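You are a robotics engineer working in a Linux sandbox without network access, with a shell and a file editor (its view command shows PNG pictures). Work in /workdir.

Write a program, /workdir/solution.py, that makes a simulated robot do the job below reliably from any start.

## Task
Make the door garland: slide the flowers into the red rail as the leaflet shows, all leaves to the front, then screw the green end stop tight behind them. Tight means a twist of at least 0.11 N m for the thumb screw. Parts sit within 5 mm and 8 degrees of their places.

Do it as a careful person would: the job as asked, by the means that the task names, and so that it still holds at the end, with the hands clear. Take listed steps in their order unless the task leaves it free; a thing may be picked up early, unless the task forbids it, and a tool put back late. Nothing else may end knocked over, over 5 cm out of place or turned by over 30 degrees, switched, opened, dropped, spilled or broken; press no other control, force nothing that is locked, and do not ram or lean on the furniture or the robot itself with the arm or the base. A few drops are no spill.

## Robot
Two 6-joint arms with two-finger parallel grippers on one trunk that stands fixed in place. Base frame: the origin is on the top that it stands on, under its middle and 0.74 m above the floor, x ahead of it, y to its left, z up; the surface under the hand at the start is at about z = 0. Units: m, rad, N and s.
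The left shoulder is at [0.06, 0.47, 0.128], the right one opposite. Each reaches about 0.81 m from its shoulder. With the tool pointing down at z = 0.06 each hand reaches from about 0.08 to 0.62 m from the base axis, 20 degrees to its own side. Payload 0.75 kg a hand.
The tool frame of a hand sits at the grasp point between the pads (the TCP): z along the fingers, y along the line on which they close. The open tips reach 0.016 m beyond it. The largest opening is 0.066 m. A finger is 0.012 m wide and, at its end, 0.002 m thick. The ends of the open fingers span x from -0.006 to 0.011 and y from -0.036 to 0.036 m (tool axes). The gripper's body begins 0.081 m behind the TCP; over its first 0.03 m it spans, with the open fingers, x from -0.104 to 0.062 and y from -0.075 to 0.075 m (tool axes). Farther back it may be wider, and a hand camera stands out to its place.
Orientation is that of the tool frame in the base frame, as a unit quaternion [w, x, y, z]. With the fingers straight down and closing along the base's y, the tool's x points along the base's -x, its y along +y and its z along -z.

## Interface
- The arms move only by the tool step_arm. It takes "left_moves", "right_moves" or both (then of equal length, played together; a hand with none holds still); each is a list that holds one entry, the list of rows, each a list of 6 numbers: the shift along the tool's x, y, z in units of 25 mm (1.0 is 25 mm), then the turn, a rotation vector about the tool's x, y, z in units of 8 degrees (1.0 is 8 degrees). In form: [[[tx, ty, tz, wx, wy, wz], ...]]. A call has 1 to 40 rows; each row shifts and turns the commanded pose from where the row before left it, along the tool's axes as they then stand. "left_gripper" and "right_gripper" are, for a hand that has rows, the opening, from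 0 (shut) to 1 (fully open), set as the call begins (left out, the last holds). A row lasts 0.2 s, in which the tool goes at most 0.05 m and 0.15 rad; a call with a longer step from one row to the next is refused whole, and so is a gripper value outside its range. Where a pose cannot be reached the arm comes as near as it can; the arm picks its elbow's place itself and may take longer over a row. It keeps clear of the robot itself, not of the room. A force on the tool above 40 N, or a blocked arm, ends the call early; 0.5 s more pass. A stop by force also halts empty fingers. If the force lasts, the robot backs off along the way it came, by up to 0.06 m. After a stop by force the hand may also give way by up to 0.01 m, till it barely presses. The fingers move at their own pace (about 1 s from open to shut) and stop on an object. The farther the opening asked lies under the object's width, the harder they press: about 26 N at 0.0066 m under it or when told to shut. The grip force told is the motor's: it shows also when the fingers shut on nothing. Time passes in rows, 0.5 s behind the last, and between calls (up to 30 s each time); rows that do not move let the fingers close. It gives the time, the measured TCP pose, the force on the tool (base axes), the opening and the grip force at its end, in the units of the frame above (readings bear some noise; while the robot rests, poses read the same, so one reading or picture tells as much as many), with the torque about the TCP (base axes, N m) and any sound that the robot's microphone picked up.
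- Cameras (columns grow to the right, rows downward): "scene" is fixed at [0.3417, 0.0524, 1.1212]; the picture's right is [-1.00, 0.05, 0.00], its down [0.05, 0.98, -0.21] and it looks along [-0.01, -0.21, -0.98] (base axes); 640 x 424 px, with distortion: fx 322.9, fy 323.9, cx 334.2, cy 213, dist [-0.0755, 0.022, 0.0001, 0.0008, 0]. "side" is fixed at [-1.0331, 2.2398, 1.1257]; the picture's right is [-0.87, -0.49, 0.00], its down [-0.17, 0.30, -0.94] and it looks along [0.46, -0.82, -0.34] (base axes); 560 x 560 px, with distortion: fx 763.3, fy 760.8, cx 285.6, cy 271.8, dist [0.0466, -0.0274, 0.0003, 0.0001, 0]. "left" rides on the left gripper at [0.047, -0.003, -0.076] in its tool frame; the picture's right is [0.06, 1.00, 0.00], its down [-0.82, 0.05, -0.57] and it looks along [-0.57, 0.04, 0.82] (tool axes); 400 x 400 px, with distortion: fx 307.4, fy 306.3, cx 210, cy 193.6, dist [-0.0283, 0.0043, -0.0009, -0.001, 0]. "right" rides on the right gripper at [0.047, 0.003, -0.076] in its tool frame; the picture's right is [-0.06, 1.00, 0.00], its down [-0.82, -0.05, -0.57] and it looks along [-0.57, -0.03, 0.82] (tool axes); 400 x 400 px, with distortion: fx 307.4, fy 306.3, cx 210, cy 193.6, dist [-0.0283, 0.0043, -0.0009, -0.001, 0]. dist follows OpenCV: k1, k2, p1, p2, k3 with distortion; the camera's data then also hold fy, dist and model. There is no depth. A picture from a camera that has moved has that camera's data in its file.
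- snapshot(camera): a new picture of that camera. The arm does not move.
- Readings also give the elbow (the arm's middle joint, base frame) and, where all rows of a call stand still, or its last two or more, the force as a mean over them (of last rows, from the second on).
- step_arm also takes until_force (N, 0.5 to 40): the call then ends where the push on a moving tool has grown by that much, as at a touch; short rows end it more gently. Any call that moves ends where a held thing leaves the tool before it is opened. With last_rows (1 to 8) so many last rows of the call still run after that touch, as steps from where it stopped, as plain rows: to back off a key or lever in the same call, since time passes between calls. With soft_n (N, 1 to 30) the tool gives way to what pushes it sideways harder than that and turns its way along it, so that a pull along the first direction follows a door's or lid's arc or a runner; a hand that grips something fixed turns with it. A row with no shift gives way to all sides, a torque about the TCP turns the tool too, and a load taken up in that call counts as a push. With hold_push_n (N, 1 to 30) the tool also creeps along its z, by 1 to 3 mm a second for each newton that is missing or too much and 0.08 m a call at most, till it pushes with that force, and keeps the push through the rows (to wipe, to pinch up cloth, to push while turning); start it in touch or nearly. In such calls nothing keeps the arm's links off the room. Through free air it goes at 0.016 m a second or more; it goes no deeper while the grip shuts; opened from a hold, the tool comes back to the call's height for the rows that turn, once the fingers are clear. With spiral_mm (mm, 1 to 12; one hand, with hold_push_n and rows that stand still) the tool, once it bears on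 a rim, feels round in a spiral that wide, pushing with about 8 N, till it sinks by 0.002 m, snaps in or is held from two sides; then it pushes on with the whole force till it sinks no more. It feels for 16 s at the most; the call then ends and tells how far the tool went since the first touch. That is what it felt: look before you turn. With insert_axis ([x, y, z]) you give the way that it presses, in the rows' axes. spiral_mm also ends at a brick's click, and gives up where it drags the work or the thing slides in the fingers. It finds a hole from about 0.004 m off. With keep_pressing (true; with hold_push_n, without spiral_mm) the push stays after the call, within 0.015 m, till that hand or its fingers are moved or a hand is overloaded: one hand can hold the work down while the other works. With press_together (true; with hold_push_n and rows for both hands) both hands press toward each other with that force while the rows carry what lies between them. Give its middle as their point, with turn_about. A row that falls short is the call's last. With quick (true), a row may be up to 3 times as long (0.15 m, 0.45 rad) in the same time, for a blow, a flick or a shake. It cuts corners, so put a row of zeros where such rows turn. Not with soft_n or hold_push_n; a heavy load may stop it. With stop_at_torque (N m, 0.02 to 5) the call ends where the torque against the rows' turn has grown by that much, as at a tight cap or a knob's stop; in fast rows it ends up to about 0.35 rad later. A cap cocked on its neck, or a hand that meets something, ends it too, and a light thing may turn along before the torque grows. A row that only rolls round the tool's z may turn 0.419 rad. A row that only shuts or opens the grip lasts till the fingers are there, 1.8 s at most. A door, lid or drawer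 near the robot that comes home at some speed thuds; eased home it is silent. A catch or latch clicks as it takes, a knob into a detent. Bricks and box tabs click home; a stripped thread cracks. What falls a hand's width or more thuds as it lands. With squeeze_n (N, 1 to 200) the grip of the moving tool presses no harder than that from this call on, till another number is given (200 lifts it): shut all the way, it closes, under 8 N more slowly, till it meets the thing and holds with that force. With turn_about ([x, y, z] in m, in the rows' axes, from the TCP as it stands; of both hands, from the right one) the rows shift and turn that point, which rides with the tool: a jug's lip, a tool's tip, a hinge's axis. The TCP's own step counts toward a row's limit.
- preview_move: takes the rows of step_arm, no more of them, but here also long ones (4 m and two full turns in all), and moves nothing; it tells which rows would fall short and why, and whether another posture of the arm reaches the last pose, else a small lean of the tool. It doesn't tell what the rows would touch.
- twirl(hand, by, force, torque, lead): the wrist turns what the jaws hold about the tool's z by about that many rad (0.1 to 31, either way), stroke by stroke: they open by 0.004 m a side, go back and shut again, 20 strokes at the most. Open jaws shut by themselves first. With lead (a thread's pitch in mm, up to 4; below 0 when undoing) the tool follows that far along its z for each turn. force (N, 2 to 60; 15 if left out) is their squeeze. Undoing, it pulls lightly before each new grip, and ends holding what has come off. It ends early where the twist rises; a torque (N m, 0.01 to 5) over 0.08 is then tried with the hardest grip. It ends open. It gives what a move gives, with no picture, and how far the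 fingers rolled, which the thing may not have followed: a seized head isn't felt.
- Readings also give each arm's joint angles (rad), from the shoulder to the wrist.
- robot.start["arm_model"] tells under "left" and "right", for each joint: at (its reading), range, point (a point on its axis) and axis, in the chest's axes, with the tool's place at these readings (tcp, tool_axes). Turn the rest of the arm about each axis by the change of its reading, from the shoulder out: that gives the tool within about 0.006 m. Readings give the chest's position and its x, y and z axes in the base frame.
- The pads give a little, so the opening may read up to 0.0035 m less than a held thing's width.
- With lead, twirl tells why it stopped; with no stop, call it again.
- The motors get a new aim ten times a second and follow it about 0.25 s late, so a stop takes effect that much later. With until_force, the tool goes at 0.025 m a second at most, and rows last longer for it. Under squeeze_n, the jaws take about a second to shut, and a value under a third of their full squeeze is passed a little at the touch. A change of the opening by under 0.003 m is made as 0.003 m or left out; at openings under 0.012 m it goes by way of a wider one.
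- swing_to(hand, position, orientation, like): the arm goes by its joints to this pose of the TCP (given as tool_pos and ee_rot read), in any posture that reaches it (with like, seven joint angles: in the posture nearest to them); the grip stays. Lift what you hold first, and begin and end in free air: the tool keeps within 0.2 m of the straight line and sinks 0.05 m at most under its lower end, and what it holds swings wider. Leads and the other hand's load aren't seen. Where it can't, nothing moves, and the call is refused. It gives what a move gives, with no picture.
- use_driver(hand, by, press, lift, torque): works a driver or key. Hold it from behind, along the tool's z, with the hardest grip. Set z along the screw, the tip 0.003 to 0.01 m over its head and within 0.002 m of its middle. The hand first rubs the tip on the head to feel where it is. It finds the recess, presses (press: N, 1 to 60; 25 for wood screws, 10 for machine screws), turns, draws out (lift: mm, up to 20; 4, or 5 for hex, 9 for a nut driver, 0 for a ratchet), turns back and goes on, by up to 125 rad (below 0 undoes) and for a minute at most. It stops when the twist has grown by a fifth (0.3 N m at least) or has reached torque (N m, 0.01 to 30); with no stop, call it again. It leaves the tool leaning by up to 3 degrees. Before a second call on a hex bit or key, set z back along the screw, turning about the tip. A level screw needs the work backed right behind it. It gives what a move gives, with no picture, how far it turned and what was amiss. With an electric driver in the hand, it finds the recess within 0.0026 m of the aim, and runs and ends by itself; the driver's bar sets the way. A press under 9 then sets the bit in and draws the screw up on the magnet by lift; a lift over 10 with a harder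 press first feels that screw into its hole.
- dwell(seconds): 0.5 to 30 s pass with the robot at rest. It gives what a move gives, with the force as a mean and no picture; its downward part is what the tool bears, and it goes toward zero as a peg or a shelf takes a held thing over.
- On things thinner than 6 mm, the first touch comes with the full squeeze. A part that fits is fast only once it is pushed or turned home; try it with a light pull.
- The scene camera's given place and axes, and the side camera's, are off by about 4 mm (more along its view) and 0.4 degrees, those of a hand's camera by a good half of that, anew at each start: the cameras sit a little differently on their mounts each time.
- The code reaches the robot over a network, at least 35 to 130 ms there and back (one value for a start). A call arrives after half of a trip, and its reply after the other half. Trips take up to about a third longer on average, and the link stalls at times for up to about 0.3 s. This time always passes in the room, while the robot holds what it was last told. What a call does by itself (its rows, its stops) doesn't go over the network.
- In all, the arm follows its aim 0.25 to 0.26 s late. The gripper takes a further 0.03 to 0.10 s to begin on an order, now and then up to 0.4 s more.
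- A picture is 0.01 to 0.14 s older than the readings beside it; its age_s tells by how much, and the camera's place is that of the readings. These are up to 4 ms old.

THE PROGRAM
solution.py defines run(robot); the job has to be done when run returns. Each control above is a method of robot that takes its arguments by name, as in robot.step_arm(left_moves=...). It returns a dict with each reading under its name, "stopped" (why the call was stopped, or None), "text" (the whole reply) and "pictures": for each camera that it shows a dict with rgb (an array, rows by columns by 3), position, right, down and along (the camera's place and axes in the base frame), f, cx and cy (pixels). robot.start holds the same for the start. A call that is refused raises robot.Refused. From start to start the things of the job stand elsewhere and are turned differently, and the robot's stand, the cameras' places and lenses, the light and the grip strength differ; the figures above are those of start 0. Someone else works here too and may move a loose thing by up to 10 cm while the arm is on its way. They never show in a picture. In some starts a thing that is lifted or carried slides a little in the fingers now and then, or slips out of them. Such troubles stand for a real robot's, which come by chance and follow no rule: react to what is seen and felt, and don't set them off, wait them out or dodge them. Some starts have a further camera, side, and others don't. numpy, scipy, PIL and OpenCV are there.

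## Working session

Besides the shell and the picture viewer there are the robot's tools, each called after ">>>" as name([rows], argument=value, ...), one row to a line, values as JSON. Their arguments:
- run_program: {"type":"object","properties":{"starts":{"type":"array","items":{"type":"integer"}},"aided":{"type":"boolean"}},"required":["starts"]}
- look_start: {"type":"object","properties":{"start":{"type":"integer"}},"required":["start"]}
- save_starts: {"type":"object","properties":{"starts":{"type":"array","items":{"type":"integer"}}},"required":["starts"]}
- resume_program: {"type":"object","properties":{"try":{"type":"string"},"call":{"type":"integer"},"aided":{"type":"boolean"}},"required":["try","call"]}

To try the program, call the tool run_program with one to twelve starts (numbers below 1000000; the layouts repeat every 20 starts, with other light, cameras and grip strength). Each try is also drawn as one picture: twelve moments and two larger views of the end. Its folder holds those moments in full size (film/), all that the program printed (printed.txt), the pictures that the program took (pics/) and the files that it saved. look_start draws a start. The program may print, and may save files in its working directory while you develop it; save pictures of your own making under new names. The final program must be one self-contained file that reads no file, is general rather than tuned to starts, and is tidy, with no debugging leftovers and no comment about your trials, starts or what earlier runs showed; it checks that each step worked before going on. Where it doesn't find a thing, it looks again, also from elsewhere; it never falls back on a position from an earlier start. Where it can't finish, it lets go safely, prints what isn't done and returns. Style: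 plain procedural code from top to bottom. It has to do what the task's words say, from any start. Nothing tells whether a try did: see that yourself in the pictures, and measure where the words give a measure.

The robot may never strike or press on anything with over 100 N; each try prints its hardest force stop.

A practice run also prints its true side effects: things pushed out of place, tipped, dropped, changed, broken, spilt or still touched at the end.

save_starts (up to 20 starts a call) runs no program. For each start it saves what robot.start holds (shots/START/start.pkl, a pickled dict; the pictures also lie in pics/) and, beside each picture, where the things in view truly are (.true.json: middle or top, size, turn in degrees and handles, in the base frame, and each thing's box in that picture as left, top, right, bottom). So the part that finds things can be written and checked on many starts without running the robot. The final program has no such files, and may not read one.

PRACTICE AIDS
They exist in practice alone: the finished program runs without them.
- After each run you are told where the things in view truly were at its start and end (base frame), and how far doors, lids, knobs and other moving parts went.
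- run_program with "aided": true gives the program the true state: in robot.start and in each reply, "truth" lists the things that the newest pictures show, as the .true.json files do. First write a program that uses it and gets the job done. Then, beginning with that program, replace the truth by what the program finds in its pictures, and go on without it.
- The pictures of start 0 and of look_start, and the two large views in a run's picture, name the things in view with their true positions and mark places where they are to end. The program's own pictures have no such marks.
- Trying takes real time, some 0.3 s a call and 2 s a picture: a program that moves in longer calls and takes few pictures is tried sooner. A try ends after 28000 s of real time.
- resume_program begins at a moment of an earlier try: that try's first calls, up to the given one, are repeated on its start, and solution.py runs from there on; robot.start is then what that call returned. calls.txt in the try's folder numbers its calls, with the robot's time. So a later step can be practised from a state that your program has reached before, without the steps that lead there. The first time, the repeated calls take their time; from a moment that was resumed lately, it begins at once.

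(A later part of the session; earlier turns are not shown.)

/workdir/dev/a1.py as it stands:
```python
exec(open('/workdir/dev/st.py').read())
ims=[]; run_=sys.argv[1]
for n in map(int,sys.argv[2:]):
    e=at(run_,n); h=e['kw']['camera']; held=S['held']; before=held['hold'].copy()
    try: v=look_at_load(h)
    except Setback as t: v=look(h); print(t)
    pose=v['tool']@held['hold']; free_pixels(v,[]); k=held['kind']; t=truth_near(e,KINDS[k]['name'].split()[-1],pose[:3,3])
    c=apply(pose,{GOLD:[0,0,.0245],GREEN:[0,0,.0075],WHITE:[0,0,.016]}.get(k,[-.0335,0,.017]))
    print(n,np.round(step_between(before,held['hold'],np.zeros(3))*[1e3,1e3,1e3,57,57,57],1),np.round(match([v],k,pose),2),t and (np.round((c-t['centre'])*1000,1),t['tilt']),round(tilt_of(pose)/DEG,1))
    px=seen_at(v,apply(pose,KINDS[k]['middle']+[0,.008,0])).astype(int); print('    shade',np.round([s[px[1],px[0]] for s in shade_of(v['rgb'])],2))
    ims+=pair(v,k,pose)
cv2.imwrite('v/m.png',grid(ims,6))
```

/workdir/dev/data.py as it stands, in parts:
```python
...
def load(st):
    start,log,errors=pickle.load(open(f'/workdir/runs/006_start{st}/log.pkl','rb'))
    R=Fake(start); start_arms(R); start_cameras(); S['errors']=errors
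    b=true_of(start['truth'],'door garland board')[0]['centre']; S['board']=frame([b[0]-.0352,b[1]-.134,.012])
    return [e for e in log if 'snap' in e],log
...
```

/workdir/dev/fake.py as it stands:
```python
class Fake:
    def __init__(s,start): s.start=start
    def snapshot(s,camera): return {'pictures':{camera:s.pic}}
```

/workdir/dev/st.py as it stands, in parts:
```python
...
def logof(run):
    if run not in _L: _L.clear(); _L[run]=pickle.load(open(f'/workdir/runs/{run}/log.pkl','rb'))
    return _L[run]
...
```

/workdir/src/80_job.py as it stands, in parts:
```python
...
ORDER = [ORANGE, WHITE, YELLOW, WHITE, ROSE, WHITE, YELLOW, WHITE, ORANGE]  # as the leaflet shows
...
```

```bash
cd /workdir; python dev/lv.py 009_start39 text 0 135 | cut -c1-170; cat runs/009_start22/printed.txt | head -40
```

```text
1 step l 9 [0.2007, 0.3599, 0.2592] 0.066 0.2 [7.6, -7.1, 5.2]  
2 step r 8 [0.2003, -0.3611, 0.2596] 0.066 0.0 [8.4, 7.7, 5.6]  
3 snap scene
4 step l 6 gripper=1.0 [0.1996, 0.2692, 0.2603] 0.066 0.0 [-5.8, 8.3, -7.6]  
5 snap left
6 step l 34 [0.4483, 0.2895, 0.2947] 0.066 0.0 [-8.4, 6.0, -5.3]  
7 snap left
8 step l 8 [0.406, 0.1143, 0.2939] 0.066 0.0 [-7.2, 13.1, -8.4]  
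9 snap left
10 step l 10 [0.1703, 0.0945, 0.2765] 0.066 0.1 [1.6, -15.9, 4.5]  
11 snap left
12 step l 21 [0.3022, 0.1966, 0.2036] 0.066 0.0 [-7.6, 11.4, -6.7]  
13 snap left
14 step l 17 [0.1996, 0.3623, 0.2606] 0.066 0.0 [6.3, -6.9, 5.4]  
15 step r 6 gripper=1.0 [0.2006, -0.2781, 0.2596] 0.066 0.0 [-6.0, -9.0, -8.0]  
16 snap right
17 step r 10 [0.3268, -0.3954, 0.2626] 0.066 0.1 [-14.2, 0.4, -9.4]  
18 snap right
19 step r 37 [0.4409, -0.3814, 0.2787] 0.066 0.0 [-0.8, -0.8, 5.2]  
20 snap right
21 step r 9 [0.4119, -0.2266, 0.2819] 0.066 0.1 [-9.9, -10.0, -8.2]  
22 snap right
23 step r 7 [0.3926, -0.0787, 0.2805] 0.066 0.1 [-10.4, -18.9, -12.1]  
24 snap right
25 step r 9 [0.1613, -0.0639, 0.2682] 0.066 0.0 [3.0, 18.9, 6.2]  
26 snap right
27 step r 23 [0.1478, -0.1782, 0.2423] 0.066 0.0 [4.1, 13.9, 4.0]  
28 snap right
29 step r 7 [0.28, -0.1756, 0.2011] 0.066 0.1 [-9.0, -11.6, -5.3]  
30 snap right
31 snap scene
   # take {'hand': 'right', 'kind': 2, 'at': [0.527, -0.335, 0.018], 'tilt': 158, 'b': -130, 'w': 0.038, 'to': [0.481, -0.398, 0.01]}
32 step r 22 gripper=1.0 [0.4887, -0.347, 0.0553] 0.066 0.1 [2.6, 1.2, 6.4]  
33 snap right
34 step r 35 gripper=1.0 [0.4801, -0.3494, 0.0927] 0.066 0.0 [-14.3, -2.9, -2.2]  
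35 snap right
36 step r 18 [0.5176, -0.3569, 0.0965] 0.066 0.1 [-18.5, -3.8, -3.2]  
37 snap right
38 step r 29 [0.5076, -0.3193, 0.0977] 0.066 0.1 [-18.5, -3.4, -2.1]  
39 snap right
   # SETBACK {'why': 'the end stop is not where it was'}
40 step r 3 gripper=1.0 [0.5076, -0.3194, 0.0977] 0.066 0.0 [-18.2, -4.6, -2.4]  
41 step r 5 [0.5077, -0.3201, 0.1236] 0.066 0.1 [-1.7, 0.0, -9.0]  
42 step r 19 [0.1894, -0.3568, 0.2629] 0.066 0.2 [9.7, 5.8, 5.6]  
43 step l 6 gripper=1.0 [0.2011, 0.2686, 0.2599] 0.066 0.1 [-5.9, 8.5, -5.9]  
44 snap left
45 step l 34 [0.4478, 0.2882, 0.2943] 0.066 0.1 [-8.7, 5.2, -5.1]  
46 snap left
47 step l 8 [0.4055, 0.1161, 0.2962] 0.066 0.1 [-8.2, 16.1, -9.4]  
48 snap left
49 step l 10 [0.1697, 0.092, 0.2768] 0.066 0.0 [0.8, -15.8, 5.3]  
50 snap left
51 step l 21 [0.3018, 0.1951, 0.203] 0.066 0.0 [-6.6, 9.4, -4.0]  
52 snap left
53 step l 17 [0.1995, 0.3604, 0.2614] 0.066 0.1 [7.3, -6.8, 5.7]  
54 step r 6 gripper=1.0 [0.1898, -0.2823, 0.2651] 0.066 0.0 [-6.8, -8.8, -8.6]  
55 snap right
56 step r 10 [0.3242, -0.3973, 0.2641] 0.066 0.1 [-12.8, 0.1, -9.6]  
57 snap right
58 step r 37 [0.4444, -0.3839, 0.2804] 0.066 0.0 [3.5, 0.3, 7.9]  
59 snap right
60 step r 9 [0.4111, -0.2279, 0.2844] 0.066 0.1 [-9.7, -9.8, -8.8]  
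61 snap right
62 step r 7 [0.393, -0.0807, 0.2835] 0.066 0.1 [-10.9, -18.4, -11.6]  
63 snap right
64 step r 9 [0.1621, -0.0668, 0.269] 0.066 0.2 [2.0, 11.7, 1.6]  
65 snap right
66 step r 23 [0.1487, -0.1786, 0.2443] 0.066 0.1 [3.2, 14.3, 6.1]  
67 snap right
68 step r 7 [0.28, -0.1763, 0.2026] 0.066 0.1 [-8.8, -10.8, -5.6]  
69 snap right
70 snap scene
   # take {'hand': 'right', 'kind': 2, 'at': [0.185, -0.114, 0.023], 'tilt': 142, 'b': -120, 'w': 0.038, 'to': [0.163, -0.129, 0.009]}
71 step r 18 gripper=1.0 [0.1415, -0.1064, 0.0637] 0.066 0.1 [1.8, 2.6, 4.9]  
72 snap right
73 step r 27 gripper=1.0 [0.159, -0.1606, 0.0973] 0.066 0.0 [4.6, 13.0, -1.2]  
74 snap right
75 step r 18 [0.186, -0.1344, 0.1063] 0.066 0.1 [-5.8, -12.6, -2.7]  
76 snap right
77 step r 27 [0.147, -0.1206, 0.106] 0.066 0.0 [-3.3, -10.1, -2.7]  
78 snap right
   # SETBACK {'why': 'the end stop is not where it was'}
79 step r 3 gripper=1.0 [0.147, -0.1206, 0.106] 0.066 0.1 [-3.5, -11.4, -2.1]  
80 step r 5 [0.1476, -0.1227, 0.1312] 0.066 0.0 [-0.3, 0.7, -9.8]  
81 step r 11 [0.1899, -0.3605, 0.2636] 0.066 0.2 [0.8, 2.3, -9.2]  
82 step l 6 gripper=1.0 [0.2002, 0.2686, 0.2586] 0.066 0.1 [-5.5, 9.3, -6.6]  
83 snap left
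84 step l 34 [0.4475, 0.2881, 0.2961] 0.066 0.1 [-9.8, 6.9, -6.3]  
85 snap left
86 step l 8 [0.4073, 0.1148, 0.2976] 0.066 0.0 [-5.6, 12.4, -7.3]  
87 snap left
88 step l 10 [0.1692, 0.0934, 0.2759] 0.066 0.0 [1.0, -14.6, 3.9]  
89 snap left
90 step l 21 [0.3017, 0.195, 0.2038] 0.066 0.0 [-8.6, 11.0, -6.7]  
91 snap left
92 step l 17 [0.201, 0.3618, 0.2618] 0.066 0.0 [8.1, -6.8, 3.9]  
93 step r 6 gripper=1.0 [0.1893, -0.2829, 0.2643] 0.066 0.0 [-7.1, -9.0, -7.5]  
94 snap right
95 step r 10 [0.3249, -0.3984, 0.2644] 0.066 0.0 [-14.7, -0.6, -8.6]  
96 snap right
97 step r 38 [0.4436, -0.3833, 0.2822] 0.066 0.1 [2.9, 0.1, 6.8]  
98 snap right
99 step r 9 [0.4109, -0.2289, 0.2825] 0.066 0.0 [-9.6, -11.6, -7.7]  
100 snap right
101 step r 7 [0.3943, -0.0817, 0.2855] 0.066 0.1 [-12.1, -19.1, -12.4]  
102 snap right
103 step r 9 [0.1633, -0.0648, 0.2684] 0.066 0.1 [2.3, 15.2, 4.2]  
104 snap right
105 step r 23 [0.1481, -0.1791, 0.2454] 0.066 0.1 [4.7, 14.7, 4.6]  
106 snap right
107 step r 7 [0.2784, -0.1754, 0.2035] 0.066 0.1 [-9.5, -11.2, -5.4]  
108 snap right
109 snap scene
   # take {'hand': 'right', 'kind': 2, 'at': [0.265, -0.296, 0.012], 'tilt': 0, 'b': 0, 'w': 0.0198, 'to': [0.321, -0.16, 0.018]}
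110 step r 36 gripper=1.0 [0.2574, -0.2976, 0.0837] 0.066 0.1 [0.5, 0.1, 5.9]  
111 snap right
112 step r 3 gripper=0.603 [0.259, -0.2987, 0.0538] 0.04 0.0 [0.4, 1.9, 7.3]  
113 step r 2 [0.2589, -0.2991, 0.0507] 0.04 0.0 [1.0, 1.9, 6.3]  
   # settle {'calls': 1, 'miss': [0.1, -0.3, -0.2, -0.2, -0.1, 0.0]}
114 step r 2 [0.2588, -0.2998, 0.0399] 0.04 0.1 [-1.7, -2.4, 3.0]  
115 step r 2 [0.2581, -0.3004, 0.0378] 0.04 0.0 [-5.3, -2.3, 3.2]  
116 step r 2 [0.2596, -0.2999, 0.0377] 0.04 0.2 [2.0, 1.8, 3.8]  
117 step r 2 [0.2588, -0.2995, 0.0377] 0.04 0.0 [-2.1, -3.8, 1.2]  
118 step r 2 [0.2591, -0.2995, 0.0377] 0.04 0.1 [1.7, 1.5, 3.7]  
   # settle {'calls': 4, 'miss': [0.2, -0.1, 0.7, 0.1, -0.0, -0.1]}
119 step r 8 gripper=0.0 ueeze_n=20 [0.2599, -0.2995, 0.0376] 0.0196 17.5 [-0.6, -0.1, 1.9]  
120 step r 4 [0.2598, -0.2996, 0.0594] 0.0196 17.9 [1.2, -0.9, -10.3]  
121 step r 34 [0.3133, -0.1603, 0.0711] 0.0196 17.8 [2.9, 1.8, 5.6]  
122 snap right
123 step r 3 [0.3143, -0.161, 0.0606] 0.0196 17.7 [1.0, 2.8, 5.7]  
124 step r 2 [0.315, -0.1608, 0.0565] 0.0196 17.8 [1.3, 1.8, 5.6]  
125 step r 2 [0.315, -0.1608, 0.0564] 0.0196 16.9 [1.8, 1.6, 4.7]  
126 step r 2 [0.315, -0.1611, 0.0558] 0.0196 17.5 [2.4, 2.4, 5.3]  
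127 step r 2 [0.3145, -0.16, 0.0555] 0.0196 18.3 [2.0, 0.5, 5.7]  
128 step r 2 [0.3148, -0.1603, 0.0566] 0.0196 17.8 [-1.9, -1.2, -8.6]  
   # settle {'calls': 5, 'miss': [-0.3, -0.3, 0.3, 0.1, 0.0, 0.1]}
129 snap right
130 step r 2 [0.315, -0.1608, 0.0609] 0.0196 18.0 [-0.6, -0.6, -9.3]  
131 step r 2 [0.3157, -0.16, 0.0585] 0.0196 18.2 [-8.6, -9.2, 0.2]  
132 step r 2 [0.3148, -0.1604, 0.0574] 0.0196 18.2 [-8.3, -9.9, -0.9]  
133 step r 2 [0.3143, -0.1606, 0.057] 0.0196 17.3 [-9.2, -11.4, -1.4]  
   # settle {'calls': 3, 'miss': [0.2, 0.3, -0.2, 0.4, -0.3, -0.0]}
134 step r 2 [0.3159, -0.1593, 0.0548] 0.0196 17.7 [2.1, 1.8, 5.4]  
135 step r 2 [0.3145, -0.1609, 0.0521] 0.0196 18.1 [3.5, 2.7, 5.7]  
   # settle {'calls': 1, 'miss': [0.0, 0.2, 0.2, -0.2, 0.2, 0.1]}
Setback: the end stop is not where it was
Setback: the end stop is not where it was
set [([0.318, -0.162, 0.042], 92.0, 0)]
0 0.01 0.0241 [ 0.04 -0.1  -0.13] [0.9 0.4 1. ] [([0.319, -0.162, 0.042], -23.0, 0)]
6 6.0 -0.01 [-0.05 -0.05 -0.05 -0.13] [([0.317, -0.161, 0.042], -42.0, 0)] []
10 8.7 -0.09 [-0.12 -0.09 -0.09 -0.1 ] [([0.319, -0.161, 0.042], -90.0, 2)] []
15 13.3 -0.03 [ 0.    0.   -0.03 -0.06] [([0.318, -0.161, 0.042], -136.0, 1)] []
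20 17.8 0.01 [-0.14 -0.04 -0.07 -0.08] [([0.318, -0.161, 0.042], 180.0, 1)] []
200 22.8 -0.06 [-0.07 -0.06 -0.07 -0.11] [([0.319, -0.16, 0.042], 138.0, 0)] []
end [([0.319, -0.16, 0.041], 138.0, 0)]
```

```bash
cd /workdir; python dev/lv.py 009_start39 text 135 300 | cut -c1-150 | grep -v "step l\|snap left" | head -110
```

```text
135 step r 2 [0.3145, -0.1609, 0.0521] 0.0196 18.1 [3.5, 2.7, 5.7]  
   # settle {'calls': 1, 'miss': [0.0, 0.2, 0.2, -0.2, 0.2, 0.1]}
136 step r 2 [0.3158, -0.1588, 0.0495] 0.0196 17.6 [-10.1, -11.7, 0.2]  
137 step r 4 gripper=0.603 [0.3166, -0.1578, 0.0493] 0.0396 0.0 [-4.3, -4.9, 0.6]  
138 step r 4 [0.3176, -0.1583, 0.0747] 0.0396 0.1 [-0.3, 0.1, -8.4]  
139 step r 3 gripper=1.0 [0.3152, -0.1596, 0.0949] 0.0657 0.1 [-0.1, 0.6, -8.9]  
140 snap right
141 snap scene
   # take {'hand': 'right', 'kind': 2, 'at': [0.321, -0.158, 0.018], 'tilt': 0, 'b': 0, 'w': 0.0198, 'to': [0.321, -0.16, 0.018]}
142 step r 34 gripper=1.0 [0.3132, -0.1638, 0.0932] 0.0657 0.0 [3.0, 1.3, 6.9]  
143 snap right
144 step r 3 gripper=0.603 [0.3134, -0.1651, 0.0626] 0.0419 0.1 [0.5, 1.2, 5.3]  
145 step r 2 [0.3141, -0.1644, 0.058] 0.0387 0.0 [2.0, 1.1, 7.2]  
   # settle {'calls': 1, 'miss': [-0.0, -0.3, 0.4, 0.1, -0.2, 0.2]}
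146 step r 2 [0.3145, -0.1646, 0.05] 0.0387 0.1 [1.7, 1.8, 5.6]  
147 step r 2 [0.3146, -0.1655, 0.046] 0.0387 0.1 [1.8, 0.4, 6.0]  
148 step r 2 [0.3145, -0.1664, 0.0442] 0.0387 0.0 [0.5, 1.6, 3.5]  
149 step r 2 [0.3152, -0.1653, 0.0464] 0.0387 0.1 [0.0, -1.5, -10.5]  
150 step r 2 [0.3136, -0.1638, 0.0469] 0.0387 0.1 [1.6, 1.7, -7.6]  
151 step r 2 [0.3142, -0.1642, 0.0466] 0.0387 0.0 [-2.0, -0.5, -7.8]  
   # settle {'calls': 5, 'miss': [0.0, -0.7, -0.3, -0.1, 0.3, -0.2]}
152 step r 8 gripper=0.0 ueeze_n=20 [0.3154, -0.1645, 0.0477] 0.0196 17.8 [-2.3, -0.3, -2.5]  
153 step r 4 [0.3165, -0.1652, 0.0674] 0.0196 18.4 [-0.6, -0.9, -9.2]  
154 step r 6 [0.3136, -0.1673, 0.0722] 0.0196 17.9 [2.2, 1.8, 5.6]  
155 snap right
156 step r 3 [0.3149, -0.1669, 0.0618] 0.0196 18.0 [1.4, 1.1, 5.7]  
157 step r 2 [0.3141, -0.1662, 0.0574] 0.0196 17.9 [0.8, -0.9, 5.2]  
158 step r 2 [0.3137, -0.1654, 0.0573] 0.0196 18.3 [-1.1, 0.3, 3.8]  
159 step r 2 [0.3154, -0.1657, 0.0568] 0.0196 18.4 [2.0, 1.6, 5.0]  
160 step r 2 [0.314, -0.1672, 0.0565] 0.0196 17.8 [9.5, 9.8, -4.3]  
161 step r 2 [0.3145, -0.1656, 0.0591] 0.0196 17.8 [11.0, 10.3, -2.5]  
   # settle {'calls': 5, 'miss': [-0.3, -0.2, -1.1, -0.2, 0.1, -0.2]}
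162 snap right
163 step r 2 [0.3148, -0.1659, 0.0627] 0.0196 17.7 [0.2, -2.6, -8.7]  
164 step r 2 [0.3136, -0.1661, 0.0582] 0.0196 17.9 [-0.4, 2.0, 4.7]  
165 step r 2 [0.3147, -0.1676, 0.0558] 0.0196 18.4 [-2.8, -3.4, 2.7]  
166 step r 2 [0.3141, -0.1659, 0.0574] 0.0196 18.3 [-0.8, -1.4, -8.4]  
   # settle {'calls': 3, 'miss': [0.1, 0.0, 0.4, 0.2, -0.1, 0.1]}
167 step r 2 [0.3145, -0.1648, 0.0542] 0.0196 17.7 [1.2, 1.6, 6.0]  
168 step r 2 [0.3136, -0.1656, 0.053] 0.0196 18.1 [0.3, 0.8, 4.2]  
169 step r 2 [0.3142, -0.1662, 0.0524] 0.0196 18.2 [0.7, 2.2, 4.5]  
   # settle {'calls': 2, 'miss': [0.2, 0.3, 0.9, 0.1, -0.1, 0.0]}
170 step r 2 [0.3145, -0.167, 0.0484] 0.0196 18.3 [1.8, 2.6, 7.0]  
171 step r 4 gripper=0.603 [0.3144, -0.1672, 0.0475] 0.0396 0.0 [-1.1, 0.5, 4.8]  
172 step r 4 [0.3146, -0.1662, 0.0741] 0.0396 0.0 [-0.7, 0.7, -9.9]  
173 step r 3 gripper=1.0 [0.3132, -0.1668, 0.093] 0.0657 0.1 [-0.5, -0.3, -8.1]  
174 snap right
175 snap scene
176 snap scene
   # take {'hand': 'right', 'kind': 8, 'at': [0.335, -0.306, 0.016], 'tilt': 0, 'b': -30, 'w': 0.0244, 'to': [0.321, -0.16, 0.018]}
177 step r 14 gripper=1.0 [0.3388, -0.2849, 0.1064] 0.0657 0.0 [-9.4, -7.4, -1.7]  
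178 snap right
179 step r 3 gripper=0.673 [0.3302, -0.2979, 0.0811] 0.0449 0.1 [3.2, 3.4, 5.4]  
180 step r 2 [0.3295, -0.2979, 0.0788] 0.0449 0.0 [2.8, 0.9, 5.2]  
   # settle {'calls': 1, 'miss': [-0.2, -0.8, -0.8, 0.2, -0.0, 0.2]}
181 step r 3 [0.3266, -0.3016, 0.0703] 0.0449 0.1 [12.5, 10.1, -2.2]  
182 step r 2 [0.3263, -0.304, 0.0671] 0.0449 0.0 [11.8, 9.3, -3.0]  
   # settle {'calls': 1, 'miss': [-0.2, 0.0, 0.6, -0.2, 0.2, 0.0]}
183 step r 8 gripper=0.0 ueeze_n=20 [0.3263, -0.3042, 0.0671] 0.0243 18.3 [12.9, 8.3, -0.7]  
184 step r 4 [0.3261, -0.3045, 0.0867] 0.0243 17.8 [-1.6, 1.1, -8.5]  
185 step r 10 [0.3111, -0.1621, 0.1043] 0.0243 17.9 [2.6, 3.5, 5.9]  
186 snap right
187 step r 3 [0.3121, -0.1611, 0.0959] 0.0243 17.9 [-10.4, -16.3, -2.8]  
188 step r 2 [0.3128, -0.1609, 0.0916] 0.0243 17.8 [-11.7, -15.4, -1.1]  
   # settle {'calls': 1, 'miss': [-0.2, -0.1, 0.3, 0.2, -0.0, -0.0]}
189 snap right
190 step r 2 [0.3128, -0.1605, 0.0975] 0.0243 18.7 [-0.5, -1.5, -9.2]  
191 step r 2 [0.3123, -0.161, 0.091] 0.0243 18.3 [-0.1, -1.3, 3.1]  
192 step r 2 [0.3121, -0.1606, 0.0926] 0.0243 17.7 [-11.7, -14.8, -2.1]  
193 step r 2 [0.3124, -0.1596, 0.0923] 0.0243 18.6 [-8.8, -10.9, 0.7]  
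194 step r 2 [0.3133, -0.1608, 0.0927] 0.0243 18.2 [-10.8, -12.9, -2.3]  
195 step r 2 [0.3122, -0.1603, 0.0921] 0.0243 18.0 [-10.2, -13.9, -1.6]  
   # settle {'calls': 5, 'miss': [0.6, -0.1, 0.4, 0.0, -0.3, 0.3]}
196 step r 2 [0.3118, -0.1598, 0.0892] 0.0243 18.6 [3.0, 3.1, 5.7]  
197 step r 2 [0.3126, -0.1604, 0.0879] 0.0243 17.7 [2.7, 4.4, 5.4]  
198 step r 2 [0.3123, -0.1605, 0.0874] 0.0243 17.6 [2.1, 2.2, 4.1]  
199 step r 2 [0.3124, -0.1604, 0.0886] 0.0243 18.3 [-1.6, -1.0, -7.9]  
   # settle {'calls': 3, 'miss': [0.1, 0.0, 0.3, 0.0, -0.1, -0.1]}
200 step r 3 [0.3121, -0.1597, 0.0868] 0.0243 18.4 [2.5, 3.2, 15.4]  
201 step r 4 [0.3132, -0.159, 0.0815] 0.0243 18.4 [4.5, 5.8, 18.1]  
202 step r 4 gripper=0.673 [0.312, -0.16, 0.0713] 0.0443 0.0 [0.3, 0.1, 3.0]  
203 step r 4 [0.3167, -0.1476, 0.0988] 0.0443 0.0 [-8.9, -11.9, -0.8]  
204 step r 4 gripper=1.0 [0.321, -0.1384, 0.1196] 0.066 0.0 [-12.9, -18.5, -4.1]  
205 snap right
206 step r 37 gripper=1.0 [0.288, -0.1952, 0.1454] 0.066 0.1 [8.7, 11.5, 1.4]  
207 snap right
208 step r 18 [0.3252, -0.1787, 0.1501] 0.066 0.0 [-11.6, -9.7, -4.4]  
209 snap right
210 step r 27 [0.2938, -0.1556, 0.1523] 0.066 0.1 [11.8, 13.3, 3.3]  
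211 snap right
   # SETBACK {'why': 'the thumb screw is not where it was'}
212 step r 3 gripper=1.0 [0.2938, -0.1556, 0.1523] 0.066 0.1 [12.6, 12.5, 2.6]  
213 step r 5 [0.2934, -0.1568, 0.1773] 0.066 0.0 [-1.1, 0.4, -9.1]  
214 step r 14 [0.19, -0.3588, 0.2628] 0.066 0.1 [7.7, 6.8, 6.7]  
226 step r 6 gripper=1.0 [0.1915, -0.2825, 0.2663] 0.066 0.0 [-6.3, -9.0, -7.3]  
227 snap right
228 step r 10 [0.3255, -0.3986, 0.2616] 0.066 0.0 [-12.8, -0.5, -8.0]  
229 snap right
230 step r 38 [0.4432, -0.3825, 0.2819] 0.066 0.0 [0.9, 0.5, 6.9]  
231 snap right
232 step r 9 [0.4137, -0.2298, 0.2835] 0.066 0.1 [-10.3, -10.5, -7.5]  
233 snap right
234 step r 7 [0.3939, -0.0821, 0.2819] 0.066 0.1 [-10.3, -19.1, -11.5]  
235 snap right
236 step r 9 [0.1628, -0.0651, 0.2684] 0.066 0.0 [2.9, 19.5, 6.6]  
237 snap right
238 step r 23 [0.1485, -0.1798, 0.2457] 0.066 0.0 [4.6, 14.4, 5.2]  
239 snap right
240 step r 7 [0.2808, -0.1751, 0.2001] 0.066 0.0 [-9.8, -11.7, -6.1]  
241 snap right
```

```bash
cd /workdir; python dev/lv.py 009_start39 pics 174 178 186 189 205 207 209 211; cp v/m.png v/m1.png; python dev/a1.py 009_start39 186 189
```

```text
[174, 178, 186, 189, 205, 207, 209, 211]
186 [ 1.6 -0.1  0.1 -0.1  2.9 -0.2] [  0.77 744.25] (array([2.8, 1.2, 0.7]), 2) 2.7
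    shade [0.27 0.16 5.15]
189 [-0.  -0.4  0.6  0.4  0.4 -0.5] [  0.73 708.54] (array([1.9, 0.8, 0.1]), 1) 0.7
    shade [0.34 0.12 5.15]
```

View /workdir/v/m1.png

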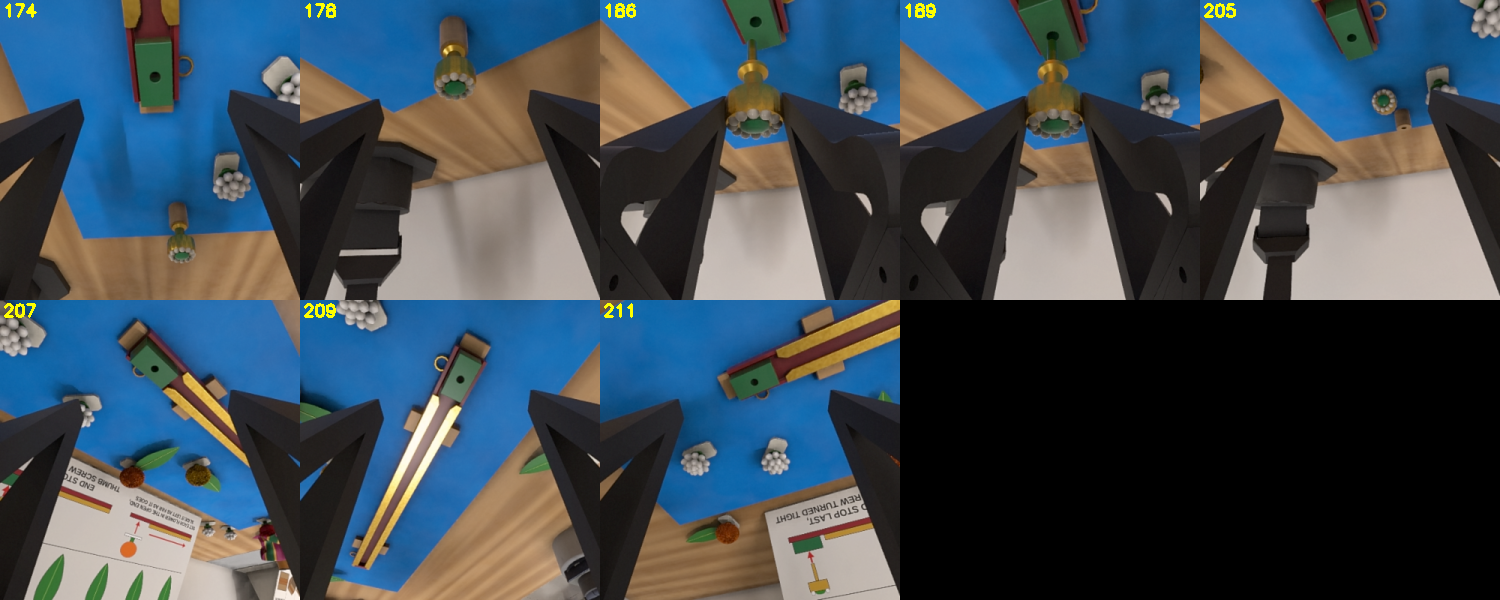

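View /workdir/v/m.png

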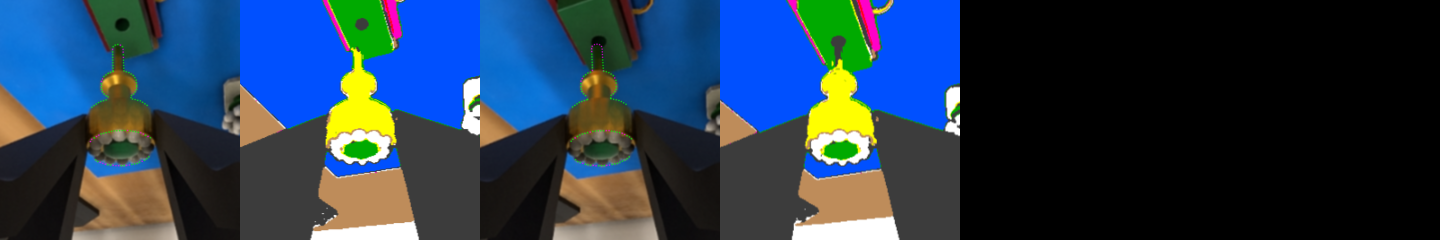

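```bash
cd /workdir
cat > dev/m1.py <<'E'
exec(open('/workdir/dev/st.py').read())
np.set_printoptions(linewidth=200,suppress=True)
start,log,_=logof(sys.argv[1]); a,b=map(int,sys.argv[2:4])
for e in log:
    if 'mv' in e and a<=e['n']<=b:
        m=e['mv']; f=lambda v:' '.join(f'{x*1000:6.1f}' for x in v)
        print(e['n'],e['rows'],'dA',f(m['a1']-m['a0']),'| dq',f(m['q1']-m['q0']),'| lead',f(m['a1']-m['q1']))
E
python dev/m1.py 009_start39 112 200; python - <<'E'
import pickle
s,log,_=pickle.load(open('/workdir/runs/009_start39/log.pkl','rb'))
e=[e for e in log if e.get('n')==200][0]; print(e['out']['text']); print({k:v for k,v in e['out'].items() if k not in('text','truth')})
e=[e for e in log if e.get('n')==189][0]; print({k:v for k,v in e['out']['pictures']['right'].items() if k!='rgb'})
E
```

```text
112 3 dA   -4.4   64.9   48.6    2.6 -108.1  -15.9 | dq   -4.7   68.8   47.3    4.9 -109.4  -21.4 | lead   -2.9   -3.0   -1.0   -0.5    1.4    7.9
113 2 dA    0.0    5.6    7.6   -5.6  -14.4   14.4 | dq   -1.3    4.8    7.7    1.8  -14.7    6.3 | lead   -1.7    1.7   -2.4   -5.6    0.3    6.0
114 2 dA    6.7   23.2   13.2   -0.9  -35.6    3.6 | dq    4.6   26.0   16.4   -7.1  -41.0   10.8 | lead    0.4   -1.9   -5.4    1.9    5.5   -4.9
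115 2 dA   -8.4    4.9    1.1    7.3   -6.6  -12.1 | dq   -0.4    8.8   -0.9   -0.0    2.4   -3.4 | lead   -5.1   -3.1   -0.3    5.6   -8.9   -6.3
116 2 dA   -1.8    0.0    0.0    2.4   -2.2   -4.2 | dq   -7.8   -0.2    1.2   11.0   -8.4  -14.0 | lead    2.6    1.0   -3.3   -5.2    1.0    7.1
117 2 dA   11.4    0.0    0.0  -10.1   -1.1   14.5 | dq    7.8   -1.0    0.7   -8.2   -0.1   14.7 | lead    0.5    2.1   -4.0   -0.1   -1.0   -2.7
118 2 dA   -7.7    0.0    0.0    4.6   -1.7   -9.8 | dq   -1.0   -0.4    0.4    0.6   -1.8   -4.3 | lead   -4.1    2.5   -4.4    2.4    0.1   -3.1
120 4 dA   -0.9  -75.8  -45.3   -7.0   84.7    0.0 | dq   -2.7  -57.2  -28.6   -2.7   78.7   -3.6 | lead   -0.6  -17.9  -19.3    0.5    6.6   -3.0
121 34 dA  198.7  410.5 -527.4    7.4  151.6 -2802.7 | dq  196.4  387.6 -545.9    4.6  163.3 -2805.5 | lead    1.7   -2.0    0.6    3.4   -5.6   -0.1
123 3 dA  -14.4    9.5   25.2   18.2  -46.2  -20.2 | dq   -8.6    8.1   28.4   15.9  -49.5  -16.5 | lead   -3.3   -1.4   -4.9    4.0    2.9   -6.1
124 2 dA   -0.6    7.8    2.4    2.4   -8.7   -3.9 | dq   -3.1   10.6   -0.0    5.4   -6.0   -6.7 | lead   -0.2   -5.6    0.7   -1.2   -3.0    0.3
125 2 dA    5.2    0.0    0.0   -6.2    0.0    7.5 | dq    0.0    0.2    0.1    0.0   -0.3   -0.0 | lead    5.0   -3.0   -2.0   -4.5   -0.1    5.1
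126 2 dA    1.6    0.0    0.0   -1.6    0.0    1.6 | dq    0.5   -0.8    3.3   -2.1   -4.6    1.1 | lead    4.5   -2.2   -5.3   -2.4    4.5    3.9
127 2 dA    3.3    0.0    0.0    0.0   -5.4    1.1 | dq    5.9    0.6   -0.3   -7.0   -3.1   10.6 | lead   -1.5   -2.8   -5.0    5.3    2.1   -7.0
128 2 dA   -9.3  -35.4  -14.1    2.6    9.5   -4.4 | dq   -3.2   -0.6   -2.9    4.5    5.9   -6.2 | lead   -3.5  -37.6  -16.1    3.4    5.8   -5.2
130 2 dA    6.0   -8.9  -11.0   -5.8   19.1    6.2 | dq   -1.1   -8.6   -3.3   -1.0    9.9    2.0 | lead    4.4  -31.7  -23.8   -2.9   15.5    1.5
131 2 dA    0.1   42.8    0.0   -0.8   -9.2   -5.7 | dq    1.0    8.1   -3.3   -1.8   -2.6   -2.8 | lead    3.6   -0.8  -14.9   -0.9   -0.3   -1.3
132 2 dA    1.0    4.1    0.0    3.7   10.8    5.5 | dq    0.6    6.0   -4.9   -0.0   10.7    2.6 | lead    3.0   -4.5  -10.1    2.8   -0.2    1.6
133 2 dA    0.0    1.1    0.0    0.6    0.0   -5.2 | dq    0.5    0.4    0.9    0.2    0.7   -1.0 | lead    2.5   -2.0  -11.0    2.5    5.2   -2.6
134 2 dA    0.0    1.7   21.6    1.1  -28.5   -0.6 | dq   -0.2    0.1    8.2    0.6  -24.4    0.4 | lead    2.7   -0.4    2.5    2.3    1.1   -3.6
135 2 dA    0.0    0.8    4.9    0.0   -0.5   -0.0 | dq   -0.2   -0.6   11.2    0.7   -8.6   -0.3 | lead    2.9    1.0   -7.5    1.6    8.3   -3.4
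136 2 dA    0.3   11.8  -18.2    0.0  -13.3   -1.2 | dq    2.1   12.3   -9.0   -2.1   -1.5    2.9 | lead    1.1   -3.7  -10.4    3.7   -3.5   -6.6
138 4 dA   -4.9  -73.3  -42.2   -6.7   79.6   10.1 | dq   -0.6  -40.5  -35.1  -10.0   71.2    9.7 | lead   -2.7  -36.0  -17.7    4.4   15.3   -5.3
139 3 dA   -1.5  -28.1  -30.9    9.4   69.6  -12.8 | dq   -3.3  -24.8  -36.7    7.6   78.1  -12.4 | lead   -0.9  -39.2  -13.0   -0.1   -2.4    2.3
142 34 dA    5.3   23.8   42.1  -17.5  -18.9 3159.5 | dq    2.6  -12.6   23.3  -12.5  -13.2 3154.7 | lead    1.8    0.5    0.0   -3.2    0.4    2.3
144 3 dA   -5.8   45.4   47.0   -0.6  -87.6   -8.0 | dq   -1.7   43.3   49.7    3.2  -88.2  -10.2 | lead   -1.4   -0.0   -3.7   -5.7    0.6    4.6
145 2 dA    5.5    8.5    3.0    0.1  -11.4   11.7 | dq    0.8   12.1   -0.9   -1.5   -7.6    9.0 | lead    3.2   -5.8    2.8   -4.1   -3.8    0.3
146 2 dA    0.3   11.4   14.5   -2.0  -30.5   -6.6 | dq    0.1    9.9   15.4   -0.6  -31.1   -2.6 | lead    3.4   -0.7   -0.9   -3.3    0.6   -1.9
147 2 dA    0.1    6.5    4.0   -1.3   -8.2    0.0 | dq    1.2    6.2    5.5   -6.1   -9.7    3.3 | lead    2.3   -1.8   -2.6    2.9    1.5   -5.4
148 2 dA   -5.4    0.0    0.0    3.9   -1.1    0.2 | dq   -3.4    0.9    6.0    5.1   -6.8   -1.1 | lead    0.3   -3.0   -7.1    1.6    5.7   -4.2
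149 2 dA    5.4  -33.5  -19.5    0.0    8.7   -1.9 | dq    0.7   -1.1   -6.9   -0.6    6.2   -4.0 | lead    5.0  -35.4  -19.7    2.4    8.2   -0.1
150 2 dA    4.3    0.0    0.0    0.0    1.2    6.4 | dq    6.6   -1.8    0.7   -2.4   -1.4    5.0 | lead   -1.6  -33.5  -19.7    4.8    8.9   -0.8
151 2 dA   -9.5    0.0    0.0   -0.5    0.9   -7.1 | dq   -1.8    0.8   -0.1    0.0   -0.5   -1.9 | lead   -5.0  -34.3  -19.7    4.3    9.2   -3.1
153 4 dA   -5.2  -34.5  -29.9   -0.8   62.5    1.1 | dq   -2.4  -27.1  -34.2   -6.3   67.4    1.6 | lead   -0.9  -41.5  -11.8    3.8   -1.5    1.1
154 6 dA    5.6   17.2   27.2    3.6   -5.0   -2.6 | dq   -1.0  -23.1   16.7    6.3   -3.4   -6.5 | lead    5.7    4.3   -8.6    1.2    4.7    5.0
156 3 dA    5.4   24.4    0.6  -16.9  -18.3    8.1 | dq    4.2   21.5    6.3  -11.8  -24.2    9.9 | lead    6.9    1.6   -7.5   -3.3    5.9    3.2
157 2 dA    4.1    9.3    0.0   -1.5   -6.1    1.1 | dq    5.5   11.7   -1.2   -6.2   -2.5    0.7 | lead    1.5   -3.7   -6.3    2.7   -3.6    2.7
158 2 dA   -7.3    0.0    0.0    8.6   -2.3    0.0 | dq   -0.8   -0.3    1.2    6.9   -3.2    1.3 | lead   -3.5   -1.0   -7.5   -0.2    0.9    1.4
159 2 dA   -0.0    0.0    0.0   -5.6   -1.0   -4.8 | dq   -3.6    2.3   -1.6   -0.0   -2.4   -3.7 | lead    0.1   -3.4   -5.9   -3.8    1.4    0.3
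160 2 dA    5.9  -37.8    5.9   -1.5    6.5    4.8 | dq   -0.3   -0.8    2.5    0.3    6.3    1.3 | lead    6.2  -40.3   -2.5   -4.2    1.6    3.8
161 2 dA    2.0   -5.9    0.0   -1.4  -11.1    1.5 | dq    2.2   -6.5   -0.1   -0.5   -5.3   -3.2 | lead    4.0  -34.6   -1.7   -3.7    0.2    7.0
163 2 dA    3.1   -5.2  -19.3   -9.1   14.6    4.1 | dq    4.1   -9.1   -0.8  -12.1    3.5   10.6 | lead    1.9  -33.3  -20.3    2.7   11.1   -0.7
164 2 dA   -6.8   46.4   19.8    8.0  -13.4   -7.4 | dq   -0.3    7.8    5.7    5.4   -7.3   -6.7 | lead   -3.5    1.5   -4.0    0.8    0.2    1.6
165 2 dA   -0.0    1.1    0.0   -4.2   -2.5    8.5 | dq   -2.7    4.9    1.5   -4.2   -2.4    7.4 | lead   -0.8   -4.4   -3.4    1.6   -0.3   -1.2
166 2 dA    5.9  -35.5  -18.5    3.3    9.3   -8.2 | dq    3.0   -0.1   -5.8    2.0    5.7   -0.3 | lead    2.1  -39.8  -16.0    2.9    3.4   -5.6
167 2 dA   -6.6   39.3   23.6    1.2  -21.1   -2.0 | dq    1.4    3.8    6.5    0.4  -18.2   -2.9 | lead   -5.1   -0.1   -1.0    2.4    3.3   -2.5
168 2 dA    0.0    1.3    1.5    0.0    7.8    0.0 | dq    0.1    3.1   -0.1    0.3    5.1   -1.4 | lead   -5.1   -2.3   -0.1    2.1    2.8   -0.9
169 2 dA   -1.5    0.0    0.0    0.0   -7.0    4.4 | dq   -2.2    0.8    1.1    0.2   -1.9    1.8 | lead   -3.0   -3.1   -3.3    2.0    0.7    1.7
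170 2 dA    0.0    7.6    7.8    0.0  -15.1   -4.4 | dq   -1.8    3.3   10.4    0.7  -17.4   -4.9 | lead   -1.2    1.2   -5.9    1.3    3.0    2.2
172 4 dA    0.0  -77.4  -50.7    0.0   80.6    0.0 | dq   -1.6  -41.5  -38.3    2.3   75.7    0.2 | lead    0.6  -38.4  -14.6   -1.2    5.4    2.5
173 3 dA    4.3  -29.3  -28.6   -2.8   60.3    0.0 | dq    2.4  -26.2  -31.5   -4.9   63.5    3.0 | lead    2.5  -40.6  -14.9    0.9    2.6   -0.6
177 14 dA -203.2  151.1 -134.6 -174.4  512.1  361.8 | dq -198.2  112.1 -132.0 -174.2  504.9  356.4 | lead   -2.0    1.5  -20.4   -1.8   13.0    4.8
179 3 dA   -5.0   11.4  100.4  -15.7  -73.7    9.2 | dq   -8.2   13.0   85.0  -13.8  -65.2    8.1 | lead    0.4   -1.7   -2.3   -3.6   -2.7    3.4
180 2 dA    7.0    0.0   11.4   -2.8  -13.7    2.0 | dq    2.6    0.9    6.9   -2.1   -9.1    6.6 | lead    1.6   -0.9    2.2   -2.4   -4.7   -2.3
181 3 dA   -9.8  -38.5   35.4   -2.9  -36.5   -7.0 | dq   -1.2   -0.7   33.0   -4.6  -34.1   -4.4 | lead   -7.0  -38.7    0.2    0.1   -2.5   -0.3
182 2 dA   -5.6   -1.5   12.0    4.3  -12.3    7.4 | dq   -6.9   -3.6   15.3    1.9  -18.7    2.5 | lead   -1.9  -34.8   -5.5    0.8    6.3    2.6
184 4 dA   -2.3  -32.7  -40.8    0.0   62.6  -15.8 | dq   -0.3  -31.9  -24.7   -0.2   56.4   -5.4 | lead   -3.4  -36.9  -18.9   -0.9    6.6   -8.7
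185 10 dA  307.5  265.5 -431.8   31.6  189.3    3.0 | dq  301.2  231.4 -446.0   31.7  195.7  -12.0 | lead    2.9   -2.6   -3.7   -0.9   -0.3   12.5
187 3 dA    5.6   45.9  -49.1  -18.7   39.4    7.9 | dq    6.3   40.2  -26.3  -14.2   24.5   13.4 | lead    2.4    4.5  -25.2   -2.9   14.7    6.9
188 2 dA   -6.7    9.9   -0.9   -0.7   -9.0    6.2 | dq   -0.1   13.4   -4.9   -2.0    1.2    6.4 | lead   -3.5   -4.7  -14.5   -0.5   -3.7    2.6
190 2 dA   10.3  -45.7  -14.0   -8.5   23.9    7.9 | dq    4.6   -2.0  -15.0   -8.7   21.2    6.3 | lead    3.0  -45.0  -13.4   -0.4    0.5    4.3
191 2 dA    0.0   45.9   28.6    5.6  -22.8    3.7 | dq    0.4    2.8   17.1    0.1  -21.6    2.2 | lead    2.7   -0.9   -6.9    3.6    4.9    4.3
192 2 dA   -6.2    0.5  -21.1    1.2   10.8    1.4 | dq    0.4    3.7   -9.7    1.0   12.5    4.1 | lead   -3.9   -4.5  -13.6    2.6   -1.6    0.1
193 2 dA   -0.7    0.0    0.0    0.7   -8.2   -5.9 | dq    0.2   -1.5    0.9    1.5   -6.8   -2.8 | lead   -4.2   -3.0  -18.2    1.0    4.1   -3.0
194 2 dA   -1.0    2.2    0.0   -3.4    7.8    0.0 | dq   -3.0    1.4   -2.2   -1.3    5.2    1.3 | lead   -1.2   -2.2  -16.0   -1.1    3.0   -4.1
195 2 dA    6.1    1.5    0.0    3.6    0.0   -0.5 | dq   -0.1   -0.1    2.1    6.3   -1.7    0.0 | lead    4.9   -0.5  -18.1   -3.8    7.2   -4.6
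196 2 dA    1.7    0.0   23.4   -3.3  -18.7    6.5 | dq    3.1    0.4    8.0   -2.9  -12.6    6.9 | lead    2.1   -4.6   -2.7   -4.2    1.1   -3.7
197 2 dA   -7.1    3.8    0.8   -2.4   -0.6   -5.3 | dq   -0.9    0.2    3.8   -3.2   -5.7   -2.1 | lead   -3.1   -1.0   -5.7   -1.1    5.6   -6.9
198 2 dA    7.2    0.0    0.0   -0.6    1.6   -2.9 | dq    0.7    0.9    0.8   -0.6    0.1   -5.0 | lead    3.3   -1.9   -6.5   -2.0    7.1   -1.0
199 2 dA   -7.2  -42.7  -14.5    5.4    4.6    7.0 | dq   -1.0    0.2   -4.1    1.8    5.2   -1.4 | lead   -2.9  -44.8  -16.9    1.6    5.2    5.4
200 3 dA    6.4   48.7   27.5    1.1  -27.1    5.4 | dq    0.7   -1.1    5.9    2.3  -10.8    7.1 | lead    2.9    8.7    4.3    0.4  -10.8    2.7
time_s: 343.0
left_tool_pos: [0.2008, 0.3621, 0.2617]
left_ee_rot: [-0.081, 0.236, 0.967, 0.058]
left_contact_force: [6.9, -6.4, 4.2]
left_wrist_torque: [-0.21, -0.34, -0.04]
left_gripper_width: 0.066
left_finger_force: 0.1
left_joint angles: [0.691, -0.466, 0.0, 1.922, -0.035, 1.883, 0.202]
left_elbow: [-0.003, 0.522, 0.423]
right_tool_pos: [0.3121, -0.1597, 0.0868]
right_ee_rot: [0.112, 0.77, 0.579, -0.243]
right_contact_force: [2.5, 3.2, 15.4]
right_wrist_torque: [-0.35, 0.14, -0.01]
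right_gripper_width: 0.0243
right_finger_force: 18.4
right_joint angles: [0.927, 0.583, 0.0, 1.285, -0.08, 1.81, 2.782]
right_elbow: [0.1887, -0.2981, 0.346]
right joints allow a turn about the tool's z of: [0.175, -5.76]
chest position: [0.0, -0.0001, 0.128]
chest axes: [[1.0, 0.0, 0.0001], [0.0, 1.0, -0.0001], [-0.0001, 0.0001, 1.0]]
{'stopped': None, 'time_s': 343.0, 'left_tool_pos': [0.2008, 0.3621, 0.2617], 'left_ee_rot': [-0.081, 0.236, 0.967, 0.058], 'left_contact_force': [6.9, -6.4, 4.2], 'left_wrist_torque': [-0.21, -0.34, -0.04], 'left_gripper_width': 0.066, 'left_finger_force': 0.1, 'left_joint angles': [0.691, -0.466, 0.0, 1.922, -0.035, 1.883, 0.202], 'left_elbow': [-0.003, 0.522, 0.423], 'right_tool_pos': [0.3121, -0.1597, 0.0868], 'right_ee_rot': [0.112, 0.77, 0.579, -0.243], 'right_contact_force': [2.5, 3.2, 15.4], 'right_wrist_torque': [-0.35, 0.14, -0.01], 'right_gripper_width': 0.0243, 'right_finger_force': 18.4, 'right_joint angles': [0.927, 0.583, 0.0, 1.285, -0.08, 1.81, 2.782], 'right_elbow': [0.1887, -0.2981, 0.346], "right joints allow a turn about the tool's z of": [0.175, -5.76], 'chest position': [0.0, -0.0001, 0.128], 'chest axes': [[1.0, 0.0, 0.0001], [0.0, 1.0, -0.0001], [-0.0001, 0.0001, 1.0]], 'pictures': {}}
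{'position': array([ 0.3448, -0.0873,  0.1327]), 'right': array([ 0.9336, -0.3464, -0.0913]), 'down': array([-0.0641, -0.4126,  0.9087]), 'along': array([-0.3524, -0.8425, -0.4074]), 'f': 307.4, 'cx': 210.0, 'cy': 193.6, 'fy': 306.3, 'dist': array([-0.0283,  0.0043, -0.0009, -0.001 ,  0.    ]), 'model': 'radial', 'age_s': 0.051}
```

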